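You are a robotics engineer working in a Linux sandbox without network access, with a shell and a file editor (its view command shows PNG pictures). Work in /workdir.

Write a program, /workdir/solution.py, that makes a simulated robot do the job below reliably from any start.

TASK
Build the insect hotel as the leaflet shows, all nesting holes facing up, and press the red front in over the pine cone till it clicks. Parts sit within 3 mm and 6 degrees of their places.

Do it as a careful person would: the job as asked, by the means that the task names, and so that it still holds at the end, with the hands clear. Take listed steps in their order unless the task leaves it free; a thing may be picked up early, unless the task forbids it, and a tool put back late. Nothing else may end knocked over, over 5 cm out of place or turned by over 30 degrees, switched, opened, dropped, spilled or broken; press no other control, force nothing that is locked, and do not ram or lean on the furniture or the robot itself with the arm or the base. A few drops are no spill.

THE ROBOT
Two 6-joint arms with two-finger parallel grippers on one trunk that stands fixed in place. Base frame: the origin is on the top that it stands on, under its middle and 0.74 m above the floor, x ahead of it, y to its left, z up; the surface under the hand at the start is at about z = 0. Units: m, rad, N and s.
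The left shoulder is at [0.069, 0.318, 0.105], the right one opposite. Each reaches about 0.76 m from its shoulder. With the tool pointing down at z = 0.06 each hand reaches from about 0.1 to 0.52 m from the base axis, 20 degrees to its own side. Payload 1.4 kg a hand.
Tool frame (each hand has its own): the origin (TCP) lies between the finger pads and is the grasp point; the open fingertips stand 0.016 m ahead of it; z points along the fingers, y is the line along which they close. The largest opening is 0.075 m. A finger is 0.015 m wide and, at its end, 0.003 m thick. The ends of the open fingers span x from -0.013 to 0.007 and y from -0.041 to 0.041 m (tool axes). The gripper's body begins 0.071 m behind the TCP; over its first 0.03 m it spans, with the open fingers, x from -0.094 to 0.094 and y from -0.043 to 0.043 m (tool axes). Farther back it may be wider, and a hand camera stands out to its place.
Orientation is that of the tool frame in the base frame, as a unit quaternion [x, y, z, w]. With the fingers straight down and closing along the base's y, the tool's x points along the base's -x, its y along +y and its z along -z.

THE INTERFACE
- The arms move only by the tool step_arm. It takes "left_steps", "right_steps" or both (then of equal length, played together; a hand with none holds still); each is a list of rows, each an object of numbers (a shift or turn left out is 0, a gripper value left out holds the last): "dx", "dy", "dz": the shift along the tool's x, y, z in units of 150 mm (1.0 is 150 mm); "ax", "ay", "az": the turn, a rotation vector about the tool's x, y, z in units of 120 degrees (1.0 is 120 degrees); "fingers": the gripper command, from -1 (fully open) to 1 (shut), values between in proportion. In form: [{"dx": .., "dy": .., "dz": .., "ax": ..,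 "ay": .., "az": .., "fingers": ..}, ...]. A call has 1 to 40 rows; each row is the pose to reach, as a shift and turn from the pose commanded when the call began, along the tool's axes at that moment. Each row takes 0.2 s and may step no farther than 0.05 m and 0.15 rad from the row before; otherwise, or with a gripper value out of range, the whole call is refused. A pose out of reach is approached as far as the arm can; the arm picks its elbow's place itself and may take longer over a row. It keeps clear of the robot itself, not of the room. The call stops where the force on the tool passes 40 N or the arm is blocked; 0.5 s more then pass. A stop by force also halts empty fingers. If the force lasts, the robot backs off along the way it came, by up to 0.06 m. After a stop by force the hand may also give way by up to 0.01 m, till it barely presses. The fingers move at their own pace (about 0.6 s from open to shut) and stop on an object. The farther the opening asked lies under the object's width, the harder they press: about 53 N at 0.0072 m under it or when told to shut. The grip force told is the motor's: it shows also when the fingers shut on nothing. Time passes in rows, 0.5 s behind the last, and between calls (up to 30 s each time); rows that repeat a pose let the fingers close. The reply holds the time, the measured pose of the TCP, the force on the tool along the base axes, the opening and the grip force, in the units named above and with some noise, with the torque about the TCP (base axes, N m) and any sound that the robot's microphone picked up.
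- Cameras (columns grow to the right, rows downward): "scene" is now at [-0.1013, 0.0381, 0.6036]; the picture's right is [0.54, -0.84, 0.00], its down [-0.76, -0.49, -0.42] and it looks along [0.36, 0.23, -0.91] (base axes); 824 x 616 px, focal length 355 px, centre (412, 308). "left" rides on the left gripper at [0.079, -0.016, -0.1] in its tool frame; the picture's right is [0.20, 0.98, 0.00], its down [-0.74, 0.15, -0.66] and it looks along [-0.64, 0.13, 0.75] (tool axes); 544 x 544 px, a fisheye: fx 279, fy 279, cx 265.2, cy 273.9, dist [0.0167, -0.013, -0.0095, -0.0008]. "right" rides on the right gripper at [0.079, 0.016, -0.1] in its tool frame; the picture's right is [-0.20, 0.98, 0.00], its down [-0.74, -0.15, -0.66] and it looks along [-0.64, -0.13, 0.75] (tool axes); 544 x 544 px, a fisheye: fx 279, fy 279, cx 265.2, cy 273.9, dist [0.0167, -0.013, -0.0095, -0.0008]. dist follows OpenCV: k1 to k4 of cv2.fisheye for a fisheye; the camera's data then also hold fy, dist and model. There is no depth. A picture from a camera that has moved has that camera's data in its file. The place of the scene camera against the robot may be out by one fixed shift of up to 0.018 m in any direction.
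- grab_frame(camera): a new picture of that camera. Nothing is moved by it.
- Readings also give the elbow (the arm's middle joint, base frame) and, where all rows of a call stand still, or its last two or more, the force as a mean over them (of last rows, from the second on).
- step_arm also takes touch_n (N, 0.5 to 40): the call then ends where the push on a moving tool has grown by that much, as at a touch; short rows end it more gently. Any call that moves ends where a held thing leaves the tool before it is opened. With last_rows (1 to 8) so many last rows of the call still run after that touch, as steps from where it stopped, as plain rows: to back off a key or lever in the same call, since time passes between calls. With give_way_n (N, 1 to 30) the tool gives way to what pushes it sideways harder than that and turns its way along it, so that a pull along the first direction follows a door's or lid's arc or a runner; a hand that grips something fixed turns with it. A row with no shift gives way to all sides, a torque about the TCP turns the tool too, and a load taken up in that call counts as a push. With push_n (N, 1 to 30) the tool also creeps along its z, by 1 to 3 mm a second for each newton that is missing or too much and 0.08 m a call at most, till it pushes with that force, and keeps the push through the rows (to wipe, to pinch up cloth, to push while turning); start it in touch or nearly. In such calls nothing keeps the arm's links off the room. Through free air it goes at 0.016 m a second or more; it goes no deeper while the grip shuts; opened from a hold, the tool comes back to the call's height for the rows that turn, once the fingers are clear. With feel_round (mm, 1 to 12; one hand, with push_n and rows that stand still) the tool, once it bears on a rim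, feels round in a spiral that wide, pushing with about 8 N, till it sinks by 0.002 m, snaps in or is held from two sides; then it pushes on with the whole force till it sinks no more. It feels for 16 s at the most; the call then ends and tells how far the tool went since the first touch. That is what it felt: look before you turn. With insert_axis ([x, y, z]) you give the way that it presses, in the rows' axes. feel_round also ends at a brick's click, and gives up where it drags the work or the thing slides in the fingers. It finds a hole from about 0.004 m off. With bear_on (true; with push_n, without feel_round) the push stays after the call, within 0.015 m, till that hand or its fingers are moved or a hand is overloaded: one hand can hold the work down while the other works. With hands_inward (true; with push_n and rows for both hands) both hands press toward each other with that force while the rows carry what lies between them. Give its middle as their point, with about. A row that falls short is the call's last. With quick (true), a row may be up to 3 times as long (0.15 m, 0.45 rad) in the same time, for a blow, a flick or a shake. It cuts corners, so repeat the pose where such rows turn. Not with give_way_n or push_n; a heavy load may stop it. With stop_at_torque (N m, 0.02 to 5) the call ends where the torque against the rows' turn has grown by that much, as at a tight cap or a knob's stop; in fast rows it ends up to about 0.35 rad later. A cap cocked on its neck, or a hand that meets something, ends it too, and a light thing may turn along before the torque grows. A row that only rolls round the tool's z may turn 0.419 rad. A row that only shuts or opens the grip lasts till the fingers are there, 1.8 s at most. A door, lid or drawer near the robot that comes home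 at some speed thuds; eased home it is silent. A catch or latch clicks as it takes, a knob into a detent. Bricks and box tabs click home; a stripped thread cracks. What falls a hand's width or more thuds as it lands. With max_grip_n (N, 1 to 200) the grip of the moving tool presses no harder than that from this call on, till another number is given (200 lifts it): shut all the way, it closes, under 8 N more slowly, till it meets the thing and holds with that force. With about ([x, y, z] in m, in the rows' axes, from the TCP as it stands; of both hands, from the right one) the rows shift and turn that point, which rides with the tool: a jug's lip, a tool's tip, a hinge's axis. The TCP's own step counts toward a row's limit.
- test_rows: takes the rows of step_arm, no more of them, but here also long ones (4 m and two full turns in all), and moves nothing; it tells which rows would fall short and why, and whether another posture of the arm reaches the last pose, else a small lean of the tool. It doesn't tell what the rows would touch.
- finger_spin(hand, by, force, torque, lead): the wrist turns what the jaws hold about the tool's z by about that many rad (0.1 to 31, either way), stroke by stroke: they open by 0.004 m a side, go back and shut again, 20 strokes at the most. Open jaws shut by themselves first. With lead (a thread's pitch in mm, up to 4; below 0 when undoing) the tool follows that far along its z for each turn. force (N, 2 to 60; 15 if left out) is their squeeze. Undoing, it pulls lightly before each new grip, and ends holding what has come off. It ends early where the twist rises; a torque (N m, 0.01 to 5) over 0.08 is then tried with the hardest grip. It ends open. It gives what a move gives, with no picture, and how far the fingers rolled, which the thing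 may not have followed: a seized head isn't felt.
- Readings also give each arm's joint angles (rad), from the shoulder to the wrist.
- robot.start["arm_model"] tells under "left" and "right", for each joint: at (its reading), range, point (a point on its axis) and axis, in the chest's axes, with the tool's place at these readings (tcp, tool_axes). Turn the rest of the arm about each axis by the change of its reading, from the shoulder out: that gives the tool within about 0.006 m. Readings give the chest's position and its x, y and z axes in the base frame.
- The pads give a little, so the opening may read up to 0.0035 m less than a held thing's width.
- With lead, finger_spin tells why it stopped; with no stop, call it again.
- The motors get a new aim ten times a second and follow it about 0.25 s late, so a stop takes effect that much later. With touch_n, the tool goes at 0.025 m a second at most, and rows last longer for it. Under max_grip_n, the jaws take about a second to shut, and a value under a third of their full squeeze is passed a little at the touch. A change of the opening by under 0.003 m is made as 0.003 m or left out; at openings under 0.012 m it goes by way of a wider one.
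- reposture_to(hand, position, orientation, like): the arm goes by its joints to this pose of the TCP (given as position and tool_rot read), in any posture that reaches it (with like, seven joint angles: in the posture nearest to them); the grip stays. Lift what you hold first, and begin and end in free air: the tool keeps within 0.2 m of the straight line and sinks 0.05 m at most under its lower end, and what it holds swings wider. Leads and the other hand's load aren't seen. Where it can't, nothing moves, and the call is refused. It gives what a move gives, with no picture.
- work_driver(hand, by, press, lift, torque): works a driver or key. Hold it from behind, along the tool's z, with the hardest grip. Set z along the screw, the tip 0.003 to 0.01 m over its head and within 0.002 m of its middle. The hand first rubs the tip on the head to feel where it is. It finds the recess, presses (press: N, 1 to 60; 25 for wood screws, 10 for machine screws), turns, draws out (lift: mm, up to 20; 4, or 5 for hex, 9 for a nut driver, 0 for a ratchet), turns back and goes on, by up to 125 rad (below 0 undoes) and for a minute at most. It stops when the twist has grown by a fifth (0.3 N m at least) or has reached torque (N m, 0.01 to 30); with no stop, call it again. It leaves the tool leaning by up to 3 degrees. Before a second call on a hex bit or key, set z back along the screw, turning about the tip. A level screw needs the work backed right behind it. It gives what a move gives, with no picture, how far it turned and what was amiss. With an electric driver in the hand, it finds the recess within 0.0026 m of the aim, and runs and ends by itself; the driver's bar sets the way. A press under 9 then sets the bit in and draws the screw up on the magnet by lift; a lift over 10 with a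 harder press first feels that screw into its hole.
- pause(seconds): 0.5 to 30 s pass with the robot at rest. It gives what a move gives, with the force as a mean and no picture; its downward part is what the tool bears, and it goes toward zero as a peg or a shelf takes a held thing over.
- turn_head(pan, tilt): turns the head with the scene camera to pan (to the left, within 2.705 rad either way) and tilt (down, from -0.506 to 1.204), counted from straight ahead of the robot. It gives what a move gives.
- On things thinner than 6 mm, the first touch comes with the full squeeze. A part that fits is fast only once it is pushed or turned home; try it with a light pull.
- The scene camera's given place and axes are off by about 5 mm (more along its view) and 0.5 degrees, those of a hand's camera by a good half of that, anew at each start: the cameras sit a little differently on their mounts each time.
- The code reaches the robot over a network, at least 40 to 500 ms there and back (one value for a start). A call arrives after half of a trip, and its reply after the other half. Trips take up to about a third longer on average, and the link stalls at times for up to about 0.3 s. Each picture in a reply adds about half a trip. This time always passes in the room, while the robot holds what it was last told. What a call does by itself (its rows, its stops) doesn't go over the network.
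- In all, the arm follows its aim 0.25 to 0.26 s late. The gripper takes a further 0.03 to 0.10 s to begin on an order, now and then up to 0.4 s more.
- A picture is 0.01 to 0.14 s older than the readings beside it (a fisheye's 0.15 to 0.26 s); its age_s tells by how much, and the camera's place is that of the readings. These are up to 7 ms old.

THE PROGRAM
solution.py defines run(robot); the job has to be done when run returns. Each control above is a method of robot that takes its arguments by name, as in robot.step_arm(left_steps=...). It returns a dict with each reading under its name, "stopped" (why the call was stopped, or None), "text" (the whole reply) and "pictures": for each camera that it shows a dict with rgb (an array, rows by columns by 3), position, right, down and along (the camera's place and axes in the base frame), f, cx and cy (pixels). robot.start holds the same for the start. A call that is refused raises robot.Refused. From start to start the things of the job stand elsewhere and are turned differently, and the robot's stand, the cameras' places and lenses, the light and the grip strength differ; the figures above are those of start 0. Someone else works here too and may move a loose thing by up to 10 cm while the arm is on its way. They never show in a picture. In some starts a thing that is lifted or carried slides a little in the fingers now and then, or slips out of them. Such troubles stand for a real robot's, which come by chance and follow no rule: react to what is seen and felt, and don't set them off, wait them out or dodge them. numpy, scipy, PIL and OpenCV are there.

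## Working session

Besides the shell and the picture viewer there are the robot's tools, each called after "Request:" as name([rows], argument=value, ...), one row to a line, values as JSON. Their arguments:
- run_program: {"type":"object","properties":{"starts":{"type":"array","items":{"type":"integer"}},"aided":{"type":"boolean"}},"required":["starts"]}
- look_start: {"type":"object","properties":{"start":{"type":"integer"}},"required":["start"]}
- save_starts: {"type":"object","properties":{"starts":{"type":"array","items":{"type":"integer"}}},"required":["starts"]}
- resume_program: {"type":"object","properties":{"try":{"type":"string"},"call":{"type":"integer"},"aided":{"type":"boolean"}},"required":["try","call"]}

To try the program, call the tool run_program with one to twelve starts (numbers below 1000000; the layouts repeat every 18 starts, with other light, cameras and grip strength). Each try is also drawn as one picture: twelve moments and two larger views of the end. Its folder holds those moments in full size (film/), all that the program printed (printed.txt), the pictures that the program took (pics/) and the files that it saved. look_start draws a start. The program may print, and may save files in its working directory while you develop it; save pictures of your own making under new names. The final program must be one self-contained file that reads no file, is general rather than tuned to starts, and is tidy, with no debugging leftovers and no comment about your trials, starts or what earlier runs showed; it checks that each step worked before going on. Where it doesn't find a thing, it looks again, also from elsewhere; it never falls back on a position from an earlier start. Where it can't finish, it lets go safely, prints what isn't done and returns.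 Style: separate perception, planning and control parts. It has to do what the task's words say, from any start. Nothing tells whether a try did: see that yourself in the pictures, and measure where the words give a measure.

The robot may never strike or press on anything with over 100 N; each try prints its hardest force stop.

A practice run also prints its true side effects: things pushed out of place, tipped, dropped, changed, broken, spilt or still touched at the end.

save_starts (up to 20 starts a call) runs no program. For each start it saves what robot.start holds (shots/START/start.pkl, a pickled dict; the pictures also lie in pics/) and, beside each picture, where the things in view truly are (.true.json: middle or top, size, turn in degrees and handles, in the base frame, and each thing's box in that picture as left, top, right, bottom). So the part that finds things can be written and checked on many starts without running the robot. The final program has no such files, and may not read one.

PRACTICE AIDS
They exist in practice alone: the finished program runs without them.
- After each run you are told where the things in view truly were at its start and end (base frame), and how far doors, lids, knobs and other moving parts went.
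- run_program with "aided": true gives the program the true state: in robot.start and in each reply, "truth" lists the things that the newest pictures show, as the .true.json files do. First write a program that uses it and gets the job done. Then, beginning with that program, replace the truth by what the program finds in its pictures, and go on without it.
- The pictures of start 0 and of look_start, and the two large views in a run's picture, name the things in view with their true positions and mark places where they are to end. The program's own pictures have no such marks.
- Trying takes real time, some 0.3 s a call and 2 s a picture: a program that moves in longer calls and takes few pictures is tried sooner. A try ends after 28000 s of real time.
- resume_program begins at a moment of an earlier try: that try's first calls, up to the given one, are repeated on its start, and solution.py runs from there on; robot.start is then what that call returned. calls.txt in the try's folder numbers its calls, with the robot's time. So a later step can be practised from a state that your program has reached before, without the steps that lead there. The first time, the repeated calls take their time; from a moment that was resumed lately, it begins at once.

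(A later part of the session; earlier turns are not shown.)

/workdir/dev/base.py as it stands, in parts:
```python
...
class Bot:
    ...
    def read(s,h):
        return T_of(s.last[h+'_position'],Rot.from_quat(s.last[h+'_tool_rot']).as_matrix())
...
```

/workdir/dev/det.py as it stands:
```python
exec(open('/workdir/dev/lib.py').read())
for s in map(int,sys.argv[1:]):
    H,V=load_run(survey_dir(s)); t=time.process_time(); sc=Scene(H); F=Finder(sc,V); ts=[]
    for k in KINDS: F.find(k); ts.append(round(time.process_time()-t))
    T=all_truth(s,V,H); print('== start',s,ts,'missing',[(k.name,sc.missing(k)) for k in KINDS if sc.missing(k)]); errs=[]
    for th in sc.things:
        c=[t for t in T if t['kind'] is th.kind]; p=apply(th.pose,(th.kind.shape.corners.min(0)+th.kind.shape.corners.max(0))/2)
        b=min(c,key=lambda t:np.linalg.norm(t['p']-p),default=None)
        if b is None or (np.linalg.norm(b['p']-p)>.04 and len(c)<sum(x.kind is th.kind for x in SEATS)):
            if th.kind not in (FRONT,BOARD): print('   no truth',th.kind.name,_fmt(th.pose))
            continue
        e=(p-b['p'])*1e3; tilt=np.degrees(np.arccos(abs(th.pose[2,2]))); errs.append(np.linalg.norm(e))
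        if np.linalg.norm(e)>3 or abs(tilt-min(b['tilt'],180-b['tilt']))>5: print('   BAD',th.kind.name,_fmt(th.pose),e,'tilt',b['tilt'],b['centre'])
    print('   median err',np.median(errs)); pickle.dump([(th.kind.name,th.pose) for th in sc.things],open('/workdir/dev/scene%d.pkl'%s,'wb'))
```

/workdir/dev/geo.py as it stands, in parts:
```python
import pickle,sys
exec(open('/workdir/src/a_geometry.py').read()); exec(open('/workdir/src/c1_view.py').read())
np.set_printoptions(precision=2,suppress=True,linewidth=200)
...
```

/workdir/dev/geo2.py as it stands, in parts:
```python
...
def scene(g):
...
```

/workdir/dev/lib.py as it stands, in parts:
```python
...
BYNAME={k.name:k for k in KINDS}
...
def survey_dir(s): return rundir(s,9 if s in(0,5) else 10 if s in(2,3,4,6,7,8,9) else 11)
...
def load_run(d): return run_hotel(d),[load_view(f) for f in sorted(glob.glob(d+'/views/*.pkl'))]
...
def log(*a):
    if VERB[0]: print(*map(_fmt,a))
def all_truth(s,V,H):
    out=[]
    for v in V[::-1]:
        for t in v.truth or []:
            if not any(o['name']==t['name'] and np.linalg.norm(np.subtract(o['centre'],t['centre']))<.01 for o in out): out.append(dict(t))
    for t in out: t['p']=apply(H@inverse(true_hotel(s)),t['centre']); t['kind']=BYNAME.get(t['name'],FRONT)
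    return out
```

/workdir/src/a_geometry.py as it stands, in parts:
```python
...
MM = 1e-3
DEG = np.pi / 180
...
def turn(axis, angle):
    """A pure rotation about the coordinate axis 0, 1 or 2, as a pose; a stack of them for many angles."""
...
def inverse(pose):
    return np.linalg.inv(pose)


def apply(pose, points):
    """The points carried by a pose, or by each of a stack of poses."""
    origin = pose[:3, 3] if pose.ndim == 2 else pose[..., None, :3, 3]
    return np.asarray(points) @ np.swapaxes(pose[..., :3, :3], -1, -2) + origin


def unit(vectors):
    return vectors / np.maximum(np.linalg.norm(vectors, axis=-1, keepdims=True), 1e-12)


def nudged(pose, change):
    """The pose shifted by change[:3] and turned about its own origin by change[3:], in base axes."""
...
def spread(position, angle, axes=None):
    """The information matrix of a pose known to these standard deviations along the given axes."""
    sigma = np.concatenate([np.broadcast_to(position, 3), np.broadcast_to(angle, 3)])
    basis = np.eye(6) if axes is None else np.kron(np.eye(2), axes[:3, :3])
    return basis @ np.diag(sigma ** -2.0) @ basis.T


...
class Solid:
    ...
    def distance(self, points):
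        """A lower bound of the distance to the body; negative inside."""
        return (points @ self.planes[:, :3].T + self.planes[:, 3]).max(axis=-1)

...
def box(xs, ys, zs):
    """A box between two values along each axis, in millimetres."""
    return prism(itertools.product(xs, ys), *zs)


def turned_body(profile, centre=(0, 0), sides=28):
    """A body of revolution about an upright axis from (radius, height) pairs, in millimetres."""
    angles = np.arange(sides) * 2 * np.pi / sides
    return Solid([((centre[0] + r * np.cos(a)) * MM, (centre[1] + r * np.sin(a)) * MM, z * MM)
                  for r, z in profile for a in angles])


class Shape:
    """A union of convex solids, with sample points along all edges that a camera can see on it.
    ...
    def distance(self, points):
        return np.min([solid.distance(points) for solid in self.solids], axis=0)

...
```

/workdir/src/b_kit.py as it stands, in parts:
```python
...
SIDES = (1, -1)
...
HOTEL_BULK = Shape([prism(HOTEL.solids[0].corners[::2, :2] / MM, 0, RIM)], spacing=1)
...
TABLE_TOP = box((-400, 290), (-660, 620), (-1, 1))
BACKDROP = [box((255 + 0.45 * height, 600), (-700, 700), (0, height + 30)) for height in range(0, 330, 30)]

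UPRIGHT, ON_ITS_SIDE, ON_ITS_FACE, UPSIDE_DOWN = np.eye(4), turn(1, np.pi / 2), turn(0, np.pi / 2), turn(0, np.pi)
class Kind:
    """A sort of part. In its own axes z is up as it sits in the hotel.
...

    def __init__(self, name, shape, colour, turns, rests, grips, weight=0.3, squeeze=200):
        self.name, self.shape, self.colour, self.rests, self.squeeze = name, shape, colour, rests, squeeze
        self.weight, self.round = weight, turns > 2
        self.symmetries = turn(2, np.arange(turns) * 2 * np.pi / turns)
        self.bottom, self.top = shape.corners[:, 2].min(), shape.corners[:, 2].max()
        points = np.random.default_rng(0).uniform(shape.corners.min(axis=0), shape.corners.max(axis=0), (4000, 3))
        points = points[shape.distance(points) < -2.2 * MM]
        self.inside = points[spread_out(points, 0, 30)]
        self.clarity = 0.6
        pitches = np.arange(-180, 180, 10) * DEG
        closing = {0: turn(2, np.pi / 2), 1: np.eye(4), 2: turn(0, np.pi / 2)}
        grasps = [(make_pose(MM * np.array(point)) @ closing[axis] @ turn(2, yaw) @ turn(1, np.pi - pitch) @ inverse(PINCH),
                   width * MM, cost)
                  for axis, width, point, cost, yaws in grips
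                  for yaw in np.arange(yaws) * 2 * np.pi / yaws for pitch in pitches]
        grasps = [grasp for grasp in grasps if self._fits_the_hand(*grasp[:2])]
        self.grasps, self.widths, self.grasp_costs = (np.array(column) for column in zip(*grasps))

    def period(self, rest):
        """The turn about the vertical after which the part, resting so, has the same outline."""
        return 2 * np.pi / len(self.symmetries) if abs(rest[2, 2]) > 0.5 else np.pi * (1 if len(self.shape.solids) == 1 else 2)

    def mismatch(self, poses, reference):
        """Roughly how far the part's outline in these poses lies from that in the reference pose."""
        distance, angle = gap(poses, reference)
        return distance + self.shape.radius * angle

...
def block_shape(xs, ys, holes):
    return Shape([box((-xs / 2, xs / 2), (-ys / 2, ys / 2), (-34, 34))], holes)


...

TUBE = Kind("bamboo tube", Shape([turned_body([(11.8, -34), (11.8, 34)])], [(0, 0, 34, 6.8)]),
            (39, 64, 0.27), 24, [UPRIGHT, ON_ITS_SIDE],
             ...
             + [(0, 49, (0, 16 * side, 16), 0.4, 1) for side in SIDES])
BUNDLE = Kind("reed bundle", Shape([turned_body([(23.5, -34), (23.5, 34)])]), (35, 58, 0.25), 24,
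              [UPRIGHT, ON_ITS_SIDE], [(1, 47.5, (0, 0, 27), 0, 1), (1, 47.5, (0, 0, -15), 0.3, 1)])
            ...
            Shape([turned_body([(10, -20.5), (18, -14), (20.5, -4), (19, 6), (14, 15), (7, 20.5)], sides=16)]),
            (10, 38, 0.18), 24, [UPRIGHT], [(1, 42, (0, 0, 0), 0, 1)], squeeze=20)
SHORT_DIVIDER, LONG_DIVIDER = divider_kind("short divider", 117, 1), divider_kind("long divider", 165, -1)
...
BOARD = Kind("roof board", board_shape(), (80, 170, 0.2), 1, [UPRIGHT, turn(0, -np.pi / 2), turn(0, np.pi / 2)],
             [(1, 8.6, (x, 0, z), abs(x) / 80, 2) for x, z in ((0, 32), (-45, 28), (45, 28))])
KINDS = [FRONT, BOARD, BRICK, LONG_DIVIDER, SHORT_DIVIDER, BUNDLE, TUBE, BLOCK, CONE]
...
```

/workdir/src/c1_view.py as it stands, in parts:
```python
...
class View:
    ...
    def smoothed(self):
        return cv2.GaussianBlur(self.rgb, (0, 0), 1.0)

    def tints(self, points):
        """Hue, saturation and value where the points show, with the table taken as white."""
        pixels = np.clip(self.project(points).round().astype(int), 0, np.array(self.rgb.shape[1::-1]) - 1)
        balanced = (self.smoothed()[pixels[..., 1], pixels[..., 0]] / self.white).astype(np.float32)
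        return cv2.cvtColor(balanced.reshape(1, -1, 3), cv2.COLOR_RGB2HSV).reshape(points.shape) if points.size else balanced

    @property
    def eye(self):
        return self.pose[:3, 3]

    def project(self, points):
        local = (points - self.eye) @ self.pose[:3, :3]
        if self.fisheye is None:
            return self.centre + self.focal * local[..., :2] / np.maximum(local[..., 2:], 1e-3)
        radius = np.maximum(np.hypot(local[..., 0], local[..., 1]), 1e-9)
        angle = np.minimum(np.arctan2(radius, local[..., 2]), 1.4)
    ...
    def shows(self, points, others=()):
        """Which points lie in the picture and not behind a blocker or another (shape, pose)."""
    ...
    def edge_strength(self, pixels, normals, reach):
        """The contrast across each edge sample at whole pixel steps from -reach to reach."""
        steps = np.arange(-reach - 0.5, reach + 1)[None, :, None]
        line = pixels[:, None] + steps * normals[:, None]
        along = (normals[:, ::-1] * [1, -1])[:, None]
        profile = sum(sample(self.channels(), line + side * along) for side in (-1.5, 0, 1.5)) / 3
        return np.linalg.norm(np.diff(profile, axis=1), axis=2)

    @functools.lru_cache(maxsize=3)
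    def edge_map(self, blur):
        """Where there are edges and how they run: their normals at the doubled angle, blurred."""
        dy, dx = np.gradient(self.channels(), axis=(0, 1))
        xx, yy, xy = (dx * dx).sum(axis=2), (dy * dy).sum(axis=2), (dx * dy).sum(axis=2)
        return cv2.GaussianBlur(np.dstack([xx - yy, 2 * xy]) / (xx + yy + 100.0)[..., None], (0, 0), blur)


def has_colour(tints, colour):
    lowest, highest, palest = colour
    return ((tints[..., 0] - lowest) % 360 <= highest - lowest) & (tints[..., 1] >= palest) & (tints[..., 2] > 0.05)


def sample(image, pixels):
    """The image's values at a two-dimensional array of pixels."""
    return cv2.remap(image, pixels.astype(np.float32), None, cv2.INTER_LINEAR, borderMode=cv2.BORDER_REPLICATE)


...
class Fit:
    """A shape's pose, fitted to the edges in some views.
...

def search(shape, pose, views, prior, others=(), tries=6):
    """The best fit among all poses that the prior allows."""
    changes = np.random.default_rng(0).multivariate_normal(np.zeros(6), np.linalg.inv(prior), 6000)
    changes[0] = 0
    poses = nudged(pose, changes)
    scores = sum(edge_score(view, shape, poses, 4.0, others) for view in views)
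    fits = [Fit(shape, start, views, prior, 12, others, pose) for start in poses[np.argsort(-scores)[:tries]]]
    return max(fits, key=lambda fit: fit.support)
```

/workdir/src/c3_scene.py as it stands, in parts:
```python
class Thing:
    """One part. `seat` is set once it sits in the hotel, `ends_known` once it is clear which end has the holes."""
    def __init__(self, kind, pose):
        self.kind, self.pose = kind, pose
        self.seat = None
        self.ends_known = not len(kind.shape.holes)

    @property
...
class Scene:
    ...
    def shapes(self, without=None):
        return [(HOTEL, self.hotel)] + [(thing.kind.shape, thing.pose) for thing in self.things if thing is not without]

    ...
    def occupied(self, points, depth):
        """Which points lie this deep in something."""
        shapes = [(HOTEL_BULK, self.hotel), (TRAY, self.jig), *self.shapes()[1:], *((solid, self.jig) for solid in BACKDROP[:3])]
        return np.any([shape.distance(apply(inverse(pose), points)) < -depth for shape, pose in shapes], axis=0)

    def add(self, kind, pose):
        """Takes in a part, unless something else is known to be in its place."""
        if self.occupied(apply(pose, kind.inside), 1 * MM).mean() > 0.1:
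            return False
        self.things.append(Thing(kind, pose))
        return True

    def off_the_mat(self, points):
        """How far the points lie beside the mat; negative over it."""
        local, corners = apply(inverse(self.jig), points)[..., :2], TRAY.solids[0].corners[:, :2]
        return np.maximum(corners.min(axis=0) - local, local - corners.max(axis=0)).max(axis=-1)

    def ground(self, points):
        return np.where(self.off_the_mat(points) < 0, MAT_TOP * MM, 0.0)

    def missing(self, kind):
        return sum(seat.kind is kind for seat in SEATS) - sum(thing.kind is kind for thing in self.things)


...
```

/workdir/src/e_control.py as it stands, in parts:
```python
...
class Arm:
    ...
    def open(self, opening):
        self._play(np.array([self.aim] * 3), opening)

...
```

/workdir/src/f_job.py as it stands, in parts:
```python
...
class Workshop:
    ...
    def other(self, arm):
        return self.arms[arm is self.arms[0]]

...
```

View /workdir/view/a.png

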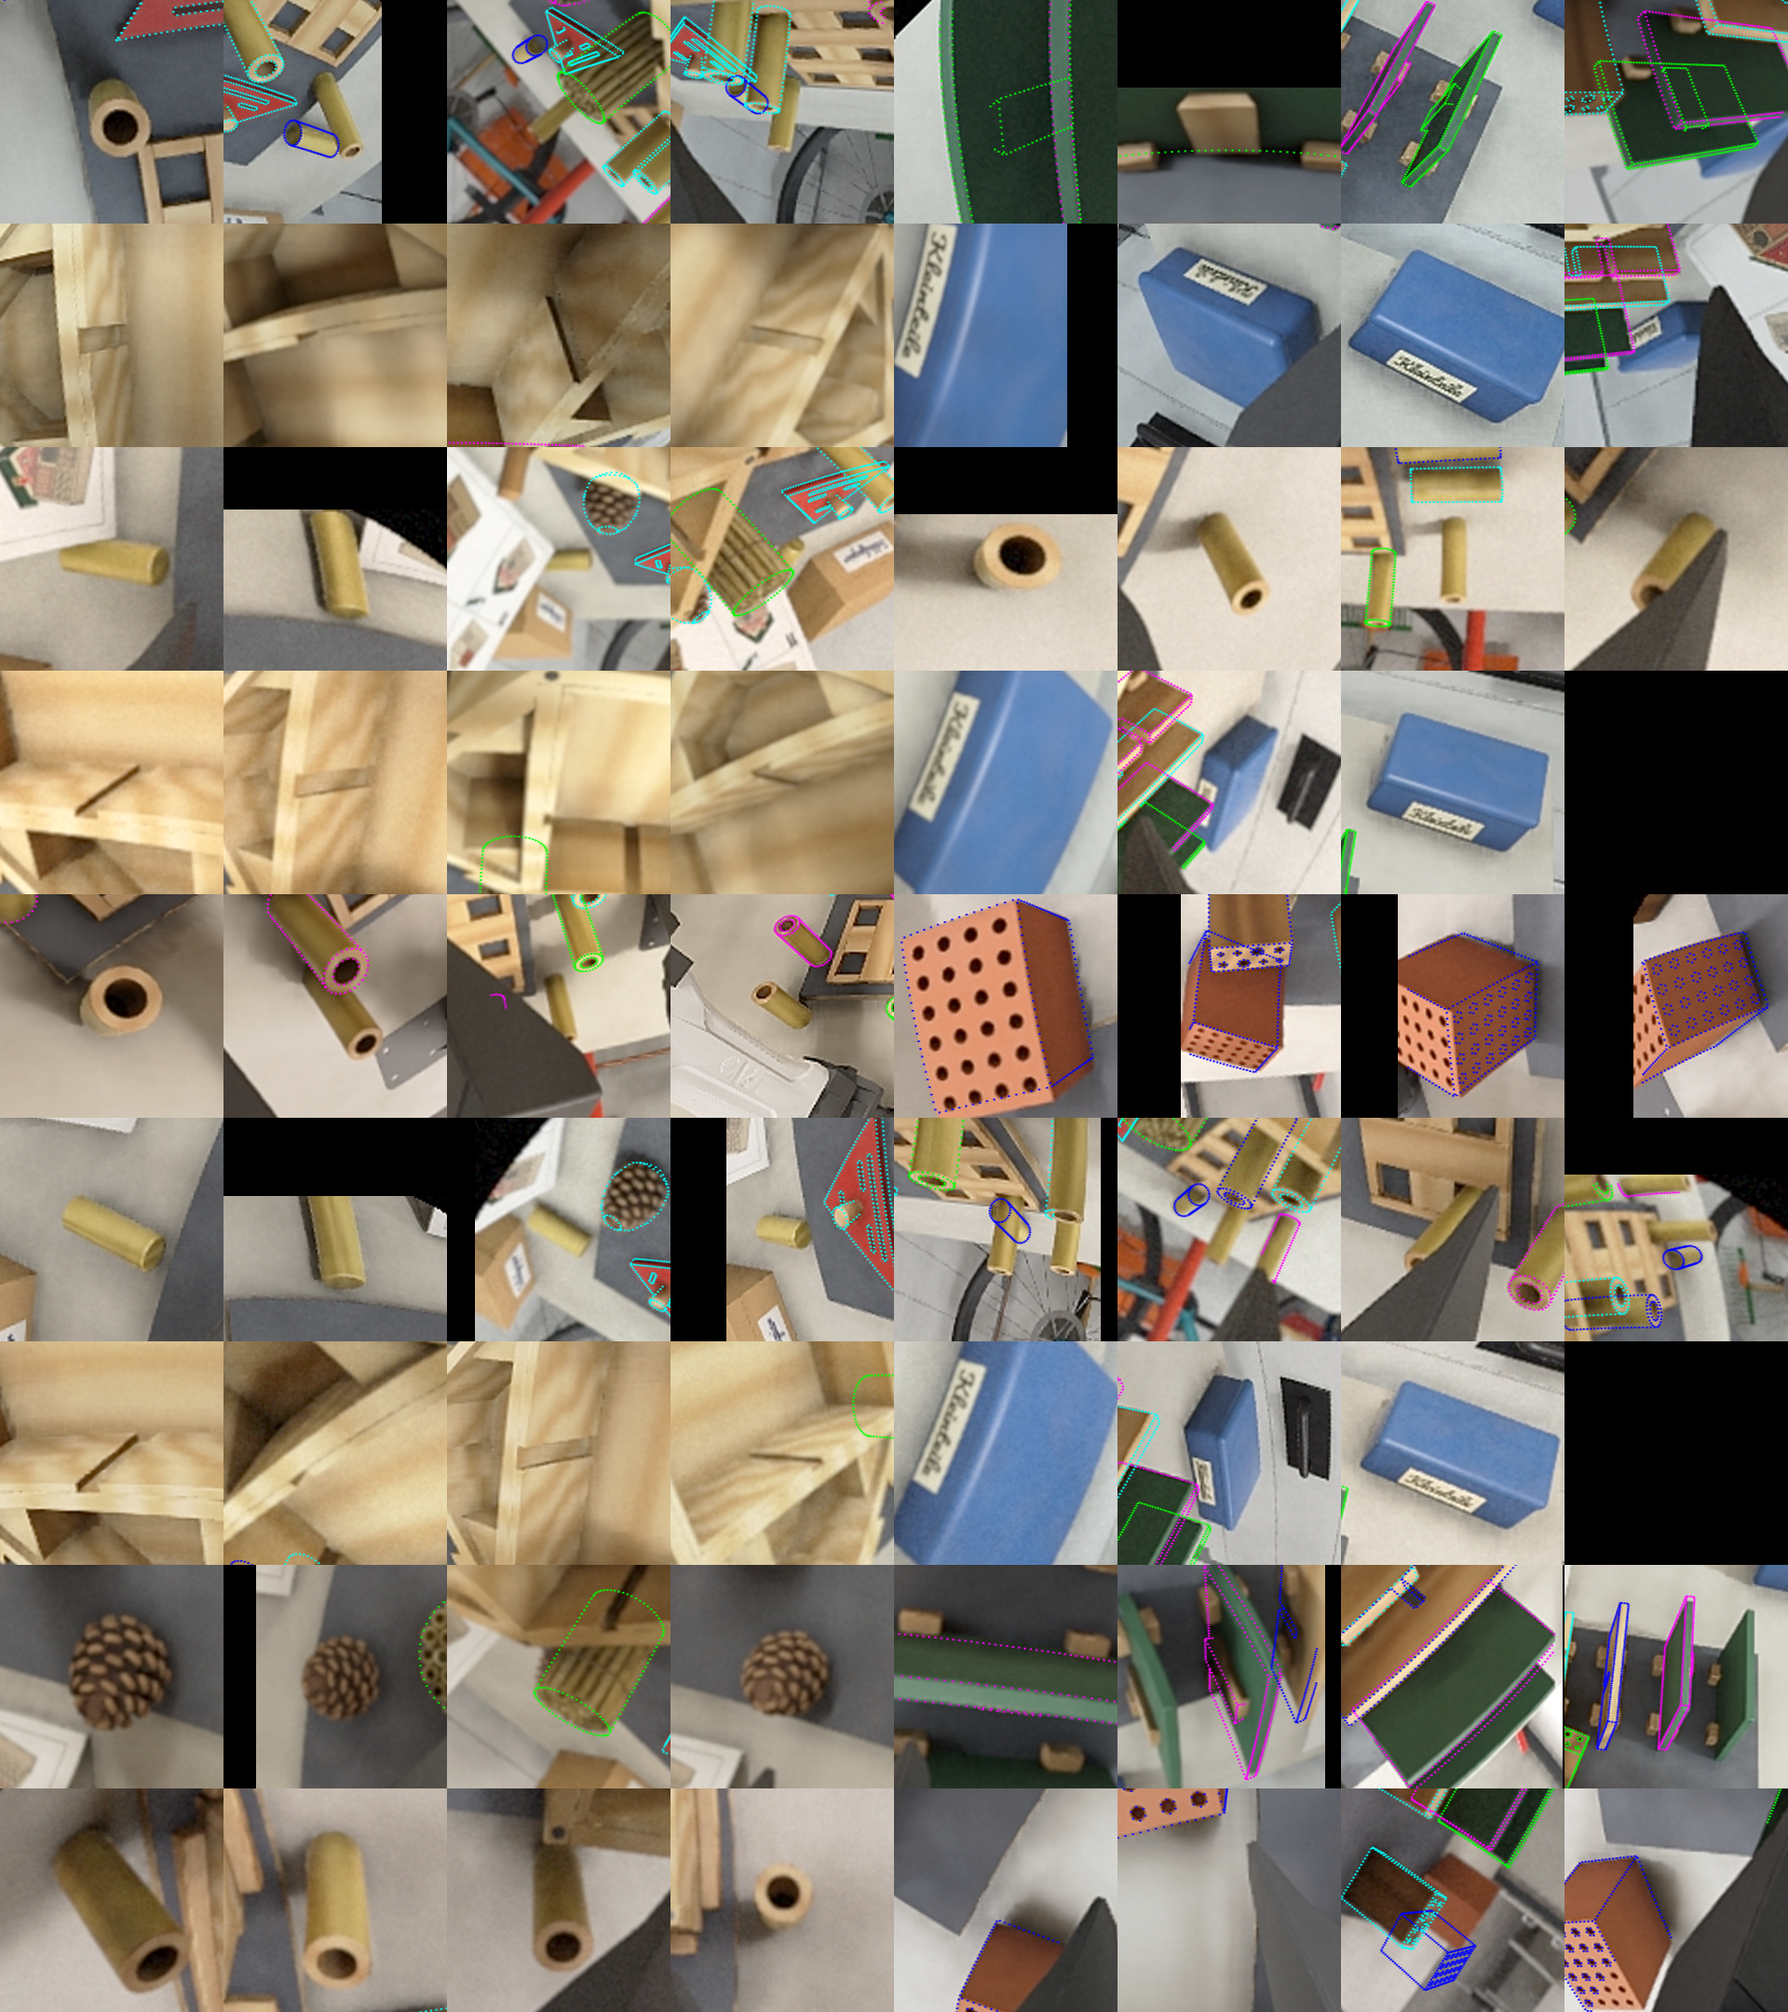

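```bash
cd /workdir; cat > dev/t.py <<'E'
exec(open('/workdir/dev/lib.py').read())
for s,nm in((10,'reed bundle'),(16,'nesting brick')):
    H,V=load_run(survey_dir(s)); last=None
    for v in V:
        c=[t['centre'] for t in v.truth if t['name']==nm]
        if c and c!=last: print(s,v.n,v.cam,v.call,c,'eye',v.eye,'prev seen',last and n); last=c
        if c: n=v.n
names={}
for s in (0,1,7,11,6):
    H,V=load_run(survey_dir(s))
    for v in V:
        for t in v.truth:
            if t['name'] not in BYNAME: names[s,t['name']]=t
for k,t in names.items(): print(k,{a:b for a,b in t.items() if a!='name'})
E
python dev/t.py
```

```text
10 0 left 9 [[0.385, 0.09, 0.046]] eye [0.21 0.08 0.23] prev seen None
10 8 right 27 [[0.443, 0.154, 0.046]] eye [ 0.23 -0.14  0.28] prev seen 7
16 0 left 9 [[0.271, -0.443, 0.044]] eye [0.23 0.1  0.26] prev seen None
16 17 right 45 [[0.21, -0.485, 0.034]] eye [ 0.18 -0.43  0.25] prev seen 16
(0, 'gable front') {'centre': [0.366, 0.57, 0.024], 'size': [0.14, 0.07, 0.024], 'yaw': -90.0, 'tilt': 0, 'foot_top_z': [0.012, 0.036]}
(0, 'insect hotel case') {'centre': [0.297, 0.27, 0.052], 'size': [0.182, 0.239, 0.08], 'yaw': -90.0, 'tilt': 0, 'foot_top_z': [0.012, 0.092]}
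(0, 'spares tin') {'centre': [0.61, -0.215, 0.028], 'size': [0.17, 0.12, 0.055], 'yaw': -96.0, 'tilt': 0, 'foot_top_z': [0.0, 0.055]}
(1, 'gable front') {'centre': [0.416, 0.52, 0.024], 'size': [0.14, 0.07, 0.024], 'yaw': -90.0, 'tilt': 0, 'foot_top_z': [0.012, 0.036]}
(1, 'insect hotel case') {'centre': [0.347, 0.22, 0.052], 'size': [0.182, 0.239, 0.08], 'yaw': -90.0, 'tilt': 0, 'foot_top_z': [0.012, 0.092]}
(1, 'spares tin') {'centre': [0.66, -0.265, 0.028], 'size': [0.17, 0.12, 0.055], 'yaw': -96.0, 'tilt': 0, 'foot_top_z': [0.0, 0.055]}
(7, 'gable front') {'centre': [0.416, 0.52, 0.024], 'size': [0.14, 0.07, 0.024], 'yaw': -90.0, 'tilt': 0, 'foot_top_z': [0.012, 0.036]}
(7, 'insect hotel case') {'centre': [0.347, 0.22, 0.052], 'size': [0.182, 0.239, 0.08], 'yaw': -90.0, 'tilt': 0, 'foot_top_z': [0.012, 0.092]}
(7, 'spares tin') {'centre': [0.66, -0.265, 0.028], 'size': [0.17, 0.12, 0.055], 'yaw': -96.0, 'tilt': 0, 'foot_top_z': [0.0, 0.055]}
```

```bash
cd /workdir; cat > src/c4_finder.py <<'E'


def best_views(views, shape, pose, others, count=4):
    """The views that show a shape best, from different sides."""
    points = apply(pose, shape.points[::1 + len(shape.points) // 20])
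    sights = np.array([view.eye for view in views]) - pose[:3, 3]
    merits = np.array([view.shows(points, others).mean() ** 2 * view.focal[0] for view in views])
    merits *= (0.5 + unit(sights)[:, 2]) / np.linalg.norm(sights, axis=1)
    chosen = []
    while len(chosen) < count and merits.max() > 40:
        chosen.append(views[merits.argmax()])
        merits *= np.minimum(1, np.linalg.norm(unit(sights) - unit(sights[merits.argmax()]), axis=1) / 0.7)
    return chosen


def purity(kind, pose, views, others):
    """How much a part in this pose would show its kind's colour, and how many of its points are in view."""
    points = apply(pose, kind.inside)
    tints = np.vstack([view.tints(points[view.shows(points, others)]) for view in views])
    return likeness(tints, kind.colour).sum() / (len(tints) + 1), len(tints)


def right_way_round(kind, pose, views, others):
    """Of the poses with much the same outline, the one whose holes or key the views show; None while in doubt."""
    contrasts = []
    for turned in pose @ kind.lookalikes:
        light, dark = (apply(turned, points) for points in kind.marks)
        contrast, clearest = np.nan, 430
        for view in views:
            sight = view.eye - light.mean(axis=0)
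            slant = unit(sight) @ turned[:3, :3] @ kind.marked_face
            clearness = slant * view.focal[0] / np.linalg.norm(sight)
            shown = [points[view.shows(points, others)] for points in (light, dark)]
            if slant > 0.3 and clearness > clearest and len(shown[0]) > len(light) / 2 and len(shown[1]) > len(dark) / 2:
                reds = [np.median(view.colours(points)[:, 0]) for points in shown]
                contrast, clearest = 1 - reds[1] / max(reds[0], 1e-3), clearness
        contrasts.append(contrast)
    log("    marks", kind.name, np.array(contrasts))  # dev
    if np.any(np.greater(contrasts, 0.22)):
        return pose @ kind.lookalikes[np.nanargmax(contrasts)]
    possible = np.flatnonzero(~np.less(contrasts, 0.1))
    return pose @ kind.lookalikes[possible[0]] if len(possible) == 1 else None


class Finder:
    """Finds parts in a set of views: colours that agree from all sides propose places, edges confirm them."""

    CORNER, CELL, CELLS = np.array([-0.27, -0.62, 0.004]), np.array([0.007, 0.007, 0.012]), (80, 178, 8)
    RESTING, LEANING = spread((7 * MM, 7 * MM, 0.3 * MM), (0.005, 0.005, 0.1)), spread(6 * MM, 0.17)

    def __init__(self, scene, views):
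        self.scene, self.views = scene, views
        self.points = apply(scene.jig, self.CORNER + self.CELL * np.indices(self.CELLS).reshape(3, -1).T)
        self.samples = []
        for view in views:
            cells = np.flatnonzero(np.linalg.norm(self.points - view.eye, axis=1) < (2 if view.fisheye is None else 0.42))
            cells = cells[view.shows(self.points[cells], [(HOTEL_BULK, scene.hotel)])]
            x, y, z = unit(view.eye - self.points[cells]).T
            sides = np.where(z > 0.9, 6, np.round(np.arctan2(y, x) * 3 / np.pi) % 6).astype(np.uint8)
            self.samples.append((sides, cells.astype(np.int32), view.tints(self.points[cells]).astype(np.float16)))

    def _agreement(self, colour):
        """For each cell of the room, the share of the sides from which it shows this colour."""
        seen, matched = np.zeros((2, 7, len(self.points)), np.float32)
        for sides, cells, tints in self.samples:
            seen[sides, cells] += 1
            matched[sides, cells] += likeness(tints.astype(np.float32), colour)
        agreement = (matched / seen.clip(1)).sum(axis=0) / ((seen > 0).sum(axis=0) + 0.3)
        likely = np.flatnonzero(agreement > 0.3)
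        agreement[likely[self.scene.occupied(self.points[likely], -2 * MM)]] = 0.2
        return agreement.reshape(self.CELLS)

    def _proposals(self, kind):
        """Poses at rest in which the part would fill cells of its colour, the best first."""
        agreement = self._agreement(kind.colour)

        def at(points):
            cells = (apply(inverse(self.scene.jig), points) - self.CORNER) / self.CELL
            return ndimage.map_coordinates(agreement, np.moveaxis(cells, -1, 0), order=1, mode="nearest")

        poses, scores = [], []
        around = apply(turn(2, np.arange(4) * np.pi / 2), [[kind.shape.radius / 5, 0, 0]])[:, 0]
        for rest in kind.rests:
            places = self.points[::self.CELLS[2]].copy()
            places[:, 2] = self.scene.ground(places) - apply(rest, kind.shape.corners)[:, 2].min()
            places = places[at(places[:, None] + around).max(axis=1) > 0.52]
            for yaw in np.arange(0, kind.period(rest), min(15 * DEG, 7 * MM / kind.shape.radius)):
                poses.append(nudged(turn(2, yaw) @ rest, np.hstack([places, 0 * places])))
                scores.append(at(apply(poses[-1], kind.inside)).mean(axis=1))
        poses, scores = np.concatenate(poses), np.concatenate(scores)
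        return poses[np.argsort(-scores)[:np.count_nonzero(scores > 0.47)]]

    def _examine(self, kind, poses):
        """The best fit that starts from any of these neighbouring proposals, and its merit."""
        others = self.scene.shapes()
        views = best_views(self.views, kind.shape, poses[0], others)
        if not views:
            return poses[0], 0.0
        edged = [view.for_edges_of(kind) for view in views]
        fits = []
        while len(poses) and len(fits) < 4:
            fits.append(search(kind.shape, poses[0], edged, self.RESTING, others, tries=1, samples=500))
            poses = poses[kind.mismatch(poses, poses[0]) > 16 * MM]
        fit = max(fits, key=lambda fit: fit.support)
        uneven = np.ptp(self.scene.ground(apply(fit.pose, 1.3 * kind.shape.corners))) > 0
        if 0.33 < fit.support < (0.75 if uneven else 0.5):
            fits = [Fit(kind.shape, fit.pose, edged, self.LEANING, 12, others) for fit in fits]
            fits.append(search(kind.shape, max(fits, key=lambda fit: fit.support).pose, edged, self.LEANING, others, 2, 3000))
            fit = max([fit] + fits, key=lambda other: other.support + 0.06 * (other is fit))
        log("  examined", kind.name, fit.pose, fit.support, purity(kind, fit.pose, views, others)[0])  # dev
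        return fit.pose, fit.support * min(1.0, purity(kind, fit.pose, views, others)[0] / 0.65)

    def _accept(self, kind, pose):
        """Takes a part into the scene, unless something else is known to be in its place."""
        if not self.scene.missing(kind) or self.scene.occupied(apply(pose, kind.inside), 1 * MM).mean() > 0.1:
            return
        thing, others = Thing(kind, pose), self.scene.shapes()
        thing.turn_right_way_round(self.views, others)
        views = [view.for_edges_of(kind) for view in best_views(self.views, kind.shape, pose, others)]
        thing.pose = Fit(kind.shape, thing.pose, views, spread(3 * MM, 0.02), 6, others).pose
        self.scene.things.append(thing)

    def find(self, kind):
        """Adds to the scene what it finds of the missing parts of this kind. Returns places that deserve a closer look."""
        poses, doubtful = self._proposals(kind), []
        for _ in range(2 * self.scene.missing(kind) + 8):
            if not len(poses) or not self.scene.missing(kind):
                break
            near = np.linalg.norm(poses[:, :2, 3] - poses[0, :2, 3], axis=1) < 20 * MM
            pose, merit = self._examine(kind, poses[near])
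            poses = poses[~near]
            if merit > 0.48:
                inside = kind.shape.distance(apply(inverse(pose) @ poses, kind.inside[:12])) < 4 * MM
                poses = poses[~inside.any(axis=1)]
            if merit > 0.6:
                self._accept(kind, pose)
            elif merit > 0.25:
                doubtful.append((merit, pose))
        doubtful.sort(key=lambda item: -item[0])
        for merit, pose in doubtful:
            if merit > 0.48:
                self._accept(kind, pose)
        return [pose[:3, 3] for merit, pose in doubtful if merit <= 0.48]
E
python - <<'E'
p='/workdir/src/c1_view.py'; s=open(p).read()
a=s.index('    def tints(self'); b=s.index('    @property\n    def eye')
s=s[:a]+'''    def colours(self, points):
        """Red, green and blue where the points show, with the table taken as white."""
        pixels = np.clip(self.project(points).round().astype(int), 0, np.array(self.rgb.shape[1::-1]) - 1)
        return self.smoothed()[pixels[..., 1], pixels[..., 0]] / self.white

    def tints(self, points):
        return tints_of(self.colours(points))

    def for_edges_of(self, kind):
        """The view in which to fit such a part: for a scaly one, one that shows its silhouette only."""
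        if not kind.scaly:
            return self
        view = copy.copy(self)
        mask = cv2.GaussianBlur(200.0 * has_colour(tints_of(self.smoothed() / self.white), kind.colour), (0, 0), 2)
        view.rgb = np.dstack([mask.astype(np.uint8)] * 3)
        return view

'''+s[b:]
s=s.replace('''def has_colour(''','''def tints_of(colours):
    """Hue, saturation and value."""
    if not colours.size:
        return colours
    return cv2.cvtColor(colours.astype(np.float32).reshape(1, -1, 3), cv2.COLOR_RGB2HSV).reshape(colours.shape)


def has_colour(''').replace('''def sample(image, pixels):''','''def likeness(tints, colour):
    """One for the colour itself, zero for the grey of table and mat, and a share for what may be any part."""
    return np.where(has_colour(tints, colour), 1.0, 0.4 * has_colour(tints, (-16, 170, 0.25)))


def sample(image, pixels):''')
s=s.replace("others=(), tries=6):","others=(), tries=6, samples=4000):").replace("np.linalg.inv(prior), 6000)","np.linalg.inv(prior), samples)").replace("    @functools.lru_cache(maxsize=3)\n    def edge_map","    @functools.lru_cache(maxsize=6)\n    def edge_map")
open(p,'w').write(s)

p='/workdir/src/c3_scene.py'; s=open(p).read()
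a=s.index('    def add(self'); b=s.index('    def off_the_mat')
s=s[:a]+s[b:]
s=s.replace(", *((solid, self.jig) for solid in BACKDROP[:3])]","]")
s=s.replace('''        self.ends_known = not len(kind.shape.holes)
''','''        self.ends_known = kind.marks is None

    def turn_right_way_round(self, views, others):
        pose = None if self.ends_known else right_way_round(self.kind, self.pose, views, others)
        if pose is not None:
            self.pose, self.ends_known = pose, True
''')
open(p,'w').write(s)

p='/workdir/src/b_kit.py'; s=open(p).read()
s=s.replace("BACKDROP = [box((255 + 0.45 * height, 600), (-700, 700), (0, height + 30)) for height in range(0, 330, 30)]","BACKDROP = [box((244 + 0.42 * height, 600), (-700, 700), (0, height + 20)) for height in range(0, 330, 20)]")
s=s.replace("weight=0.3, squeeze=200):","weight=0.3, squeeze=200, scaly=False,\n                 marks=None, marked_face=(0, 0, 1), lookalikes=(UPRIGHT, UPSIDE_DOWN)):")
s=s.replace("        self.clarity = 0.6\n","""        self.scaly, self.marks = scaly, marks and [MM * np.array(points) for points in marks]
        self.marked_face, self.lookalikes = marked_face, np.array(lookalikes)
""")
a=s.index('TUBE = Kind('); b=s.index('BUNDLE = Kind(')
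s=s[:a]+'''BLOCK_HOLES = [(x * side, -5.5 * side, 34, radius) for side in SIDES
               for x, radius in ((-17, 2.6), (-4, 3.6), (8, 2.1), (18, 1.7))]
BRICK_HOLES = [(11.6 * (i - 1.5), 11.6 * (j - 2.5), 34, 2.75) for i in range(4) for j in range(6)]

TUBE = Kind("bamboo tube", Shape([turned_body([(11.8, -34), (11.8, 34)])], [(0, 0, 34, 6.8)]),
            (39, 64, 0.27), 24, [UPRIGHT, ON_ITS_SIDE],
            [(1, 24, (0, 0, 28), 0, 1), (1, 24, (0, 0, 18), 0.2, 1), (1, 24, (0, 0, -18), 0.2, 1)],
            marks=[[(radius * np.cos(a), radius * np.sin(a), 34) for a in range(6)] for radius in (9.3, 2)])
BLOCK = Kind("drilled block", block_shape(49, 24, BLOCK_HOLES), (21, 36, 0.27), 2, [UPRIGHT, ON_ITS_SIDE, ON_ITS_FACE],
             [(0, 49, (0, 0, 28), 0, 1), (0, 49, (0, 0, -18), 0.3, 1), (1, 24, (0, 0, 28), 0, 1)]
             + [(1, 24, (12 * side, 0, z), 0.4, 1) for side in SIDES for z in (22, -18)],
             marks=[[(x, 0, 34) for x in (-21, -11, 11, 21)], [hole[:3] for hole in BLOCK_HOLES if hole[3] > 2.5]])
BRICK = Kind("nesting brick", block_shape(49, 73, BRICK_HOLES), (10, 23, 0.3), 2, [UPRIGHT, ON_ITS_SIDE, ON_ITS_FACE],
             [(0, 49, (0, 0, 27), 0, 1), (0, 49, (0, 0, 14), 0.3, 1), (2, 68, (0, 0, 0), 1, 2)]
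             + [(0, 49, (0, 16 * side, 16), 0.4, 1) for side in SIDES],
             marks=[[(11.6 * i, 11.6 * j, 34) for i in range(-1, 2) for j in range(-2, 3)], [hole[:3] for hole in BRICK_HOLES]],
             lookalikes=turn(0, np.arange(4) * np.pi / 2))
'''+s[b:]
s=s.replace("squeeze=20)","squeeze=20, scaly=True)")
s=s.replace("for x, z in ((0, 32), (-45, 28), (45, 28))])","""for x, z in ((0, 32), (-45, 28), (45, 28))],
             marks=[[(x * side, y, z) for side in SIDES for z in (-10, 0, 10)] for x, y in ((5, -11.3), (45, -4.3))],
             marked_face=(0, -1, 0), lookalikes=(UPRIGHT, turn(2, np.pi)))""")
open(p,'w').write(s)
p='/workdir/dev/lib.py'; s=open(p).read()
s=s.replace("            if not any(o['name']","            if t['name'] in [*BYNAME,'gable front'] and not any(o['name']")
open(p,'w').write(s)
E
cat > dev/detall.sh <<'E'
cd /workdir
(V=1 python dev/det.py 0 1 2 3 4 5 6 7 8 > /tmp/a.txt & V=1 python dev/det.py 9 10 11 12 13 14 15 16 17 > /tmp/b.txt; wait); cat /tmp/a.txt /tmp/b.txt | grep -v 'examined\|marks\|median'
E
bash dev/detall.sh
```

```text
== start 0 [2, 5, 6, 7, 8, 9, 12, 18, 19] missing [('bamboo tube', 1)]
   BAD drilled block <196.3 -4.7 42.8 yaw179.8 lean0.2,-0.1 DOWN> [ 1.62 -1.52 -3.2 ] tilt 0 [0.202, -0.01, 0.046]
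== start 1 [2, 4, 4, 5, 6, 7, 11, 13, 14] missing []
== start 2 [3, 4, 5, 6, 7, 8, 12, 14, 14] missing []
== start 3 [2, 4, 5, 13, 14, 14, 18, 20, 21] missing []
   BAD pine cone <457.5 177.1 29.6 yaw-6.0 lean9.6,5.1> [ 0.72  0.62 -3.39] tilt 0 [0.469, 0.187, 0.033]
== start 4 [2, 4, 5, 6, 7, 7, 11, 18, 19] missing [('drilled block', 1)]
   BAD roof board <389.1 -172.5 52.0 yaw179.5 lean-0.1,0.5> [-0.16  6.83 -0.  ] tilt 0 [0.4, -0.174, 0.052]
== start 5 [2, 4, 5, 6, 7, 8, 12, 14, 18] missing []
== start 6 [3, 9, 10, 11, 12, 13, 16, 19, 21] missing []
   BAD pine cone <477.0 25.9 29.9 yaw1.9 lean-0.4,-0.4> [ 1.31  1.36 -3.07] tilt 0 [0.461, 0.019, 0.033]
== start 7 [2, 7, 8, 9, 10, 13, 17, 19, 22] missing [('bamboo tube', 1)]
== start 8 [2, 4, 5, 6, 7, 7, 12, 14, 15] missing []
== start 9 [2, 6, 7, 12, 13, 15, 19, 21, 24] missing []
   BAD nesting brick <214.1 -377.3 44.1 yaw71.3 lean-0.2,0.9> [ 1.01 -2.36 -1.87] tilt 0 [0.213, -0.377, 0.046]
== start 10 [2, 6, 7, 8, 9, 10, 13, 15, 16] missing []
   BAD pine cone <478.1 63.3 29.7 yaw-6.7 lean13.0,-2.5> [ 0.86  0.42 -3.33] tilt 0 [0.468, 0.055, 0.033]
== start 11 [3, 7, 8, 9, 10, 13, 18, 20, 23] missing []
== start 12 [2, 8, 8, 9, 10, 11, 15, 17, 19] missing [('roof board', 1)]
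== start 13 [2, 4, 5, 7, 13, 13, 18, 19, 23] missing []
== start 14 [2, 4, 5, 7, 8, 11, 15, 18, 21] missing []
   BAD pine cone <462.5 199.0 29.9 yaw-1.6 lean0.4,-0.4> [ 0.87  0.8  -3.13] tilt 0 [0.448, 0.189, 0.033]
== start 15 [2, 5, 6, 11, 12, 12, 16, 24, 25] missing [('drilled block', 1)]
   BAD pine cone <447.2 188.6 30.3 yaw-0.7 lean-0.4,0.0> [ 1.36 -0.29 -2.68] tilt 0 [0.458, 0.195, 0.033]
== start 16 [2, 4, 5, 6, 7, 8, 11, 14, 17] missing []
== start 17 [2, 7, 8, 9, 10, 11, 15, 17, 21] missing []
```

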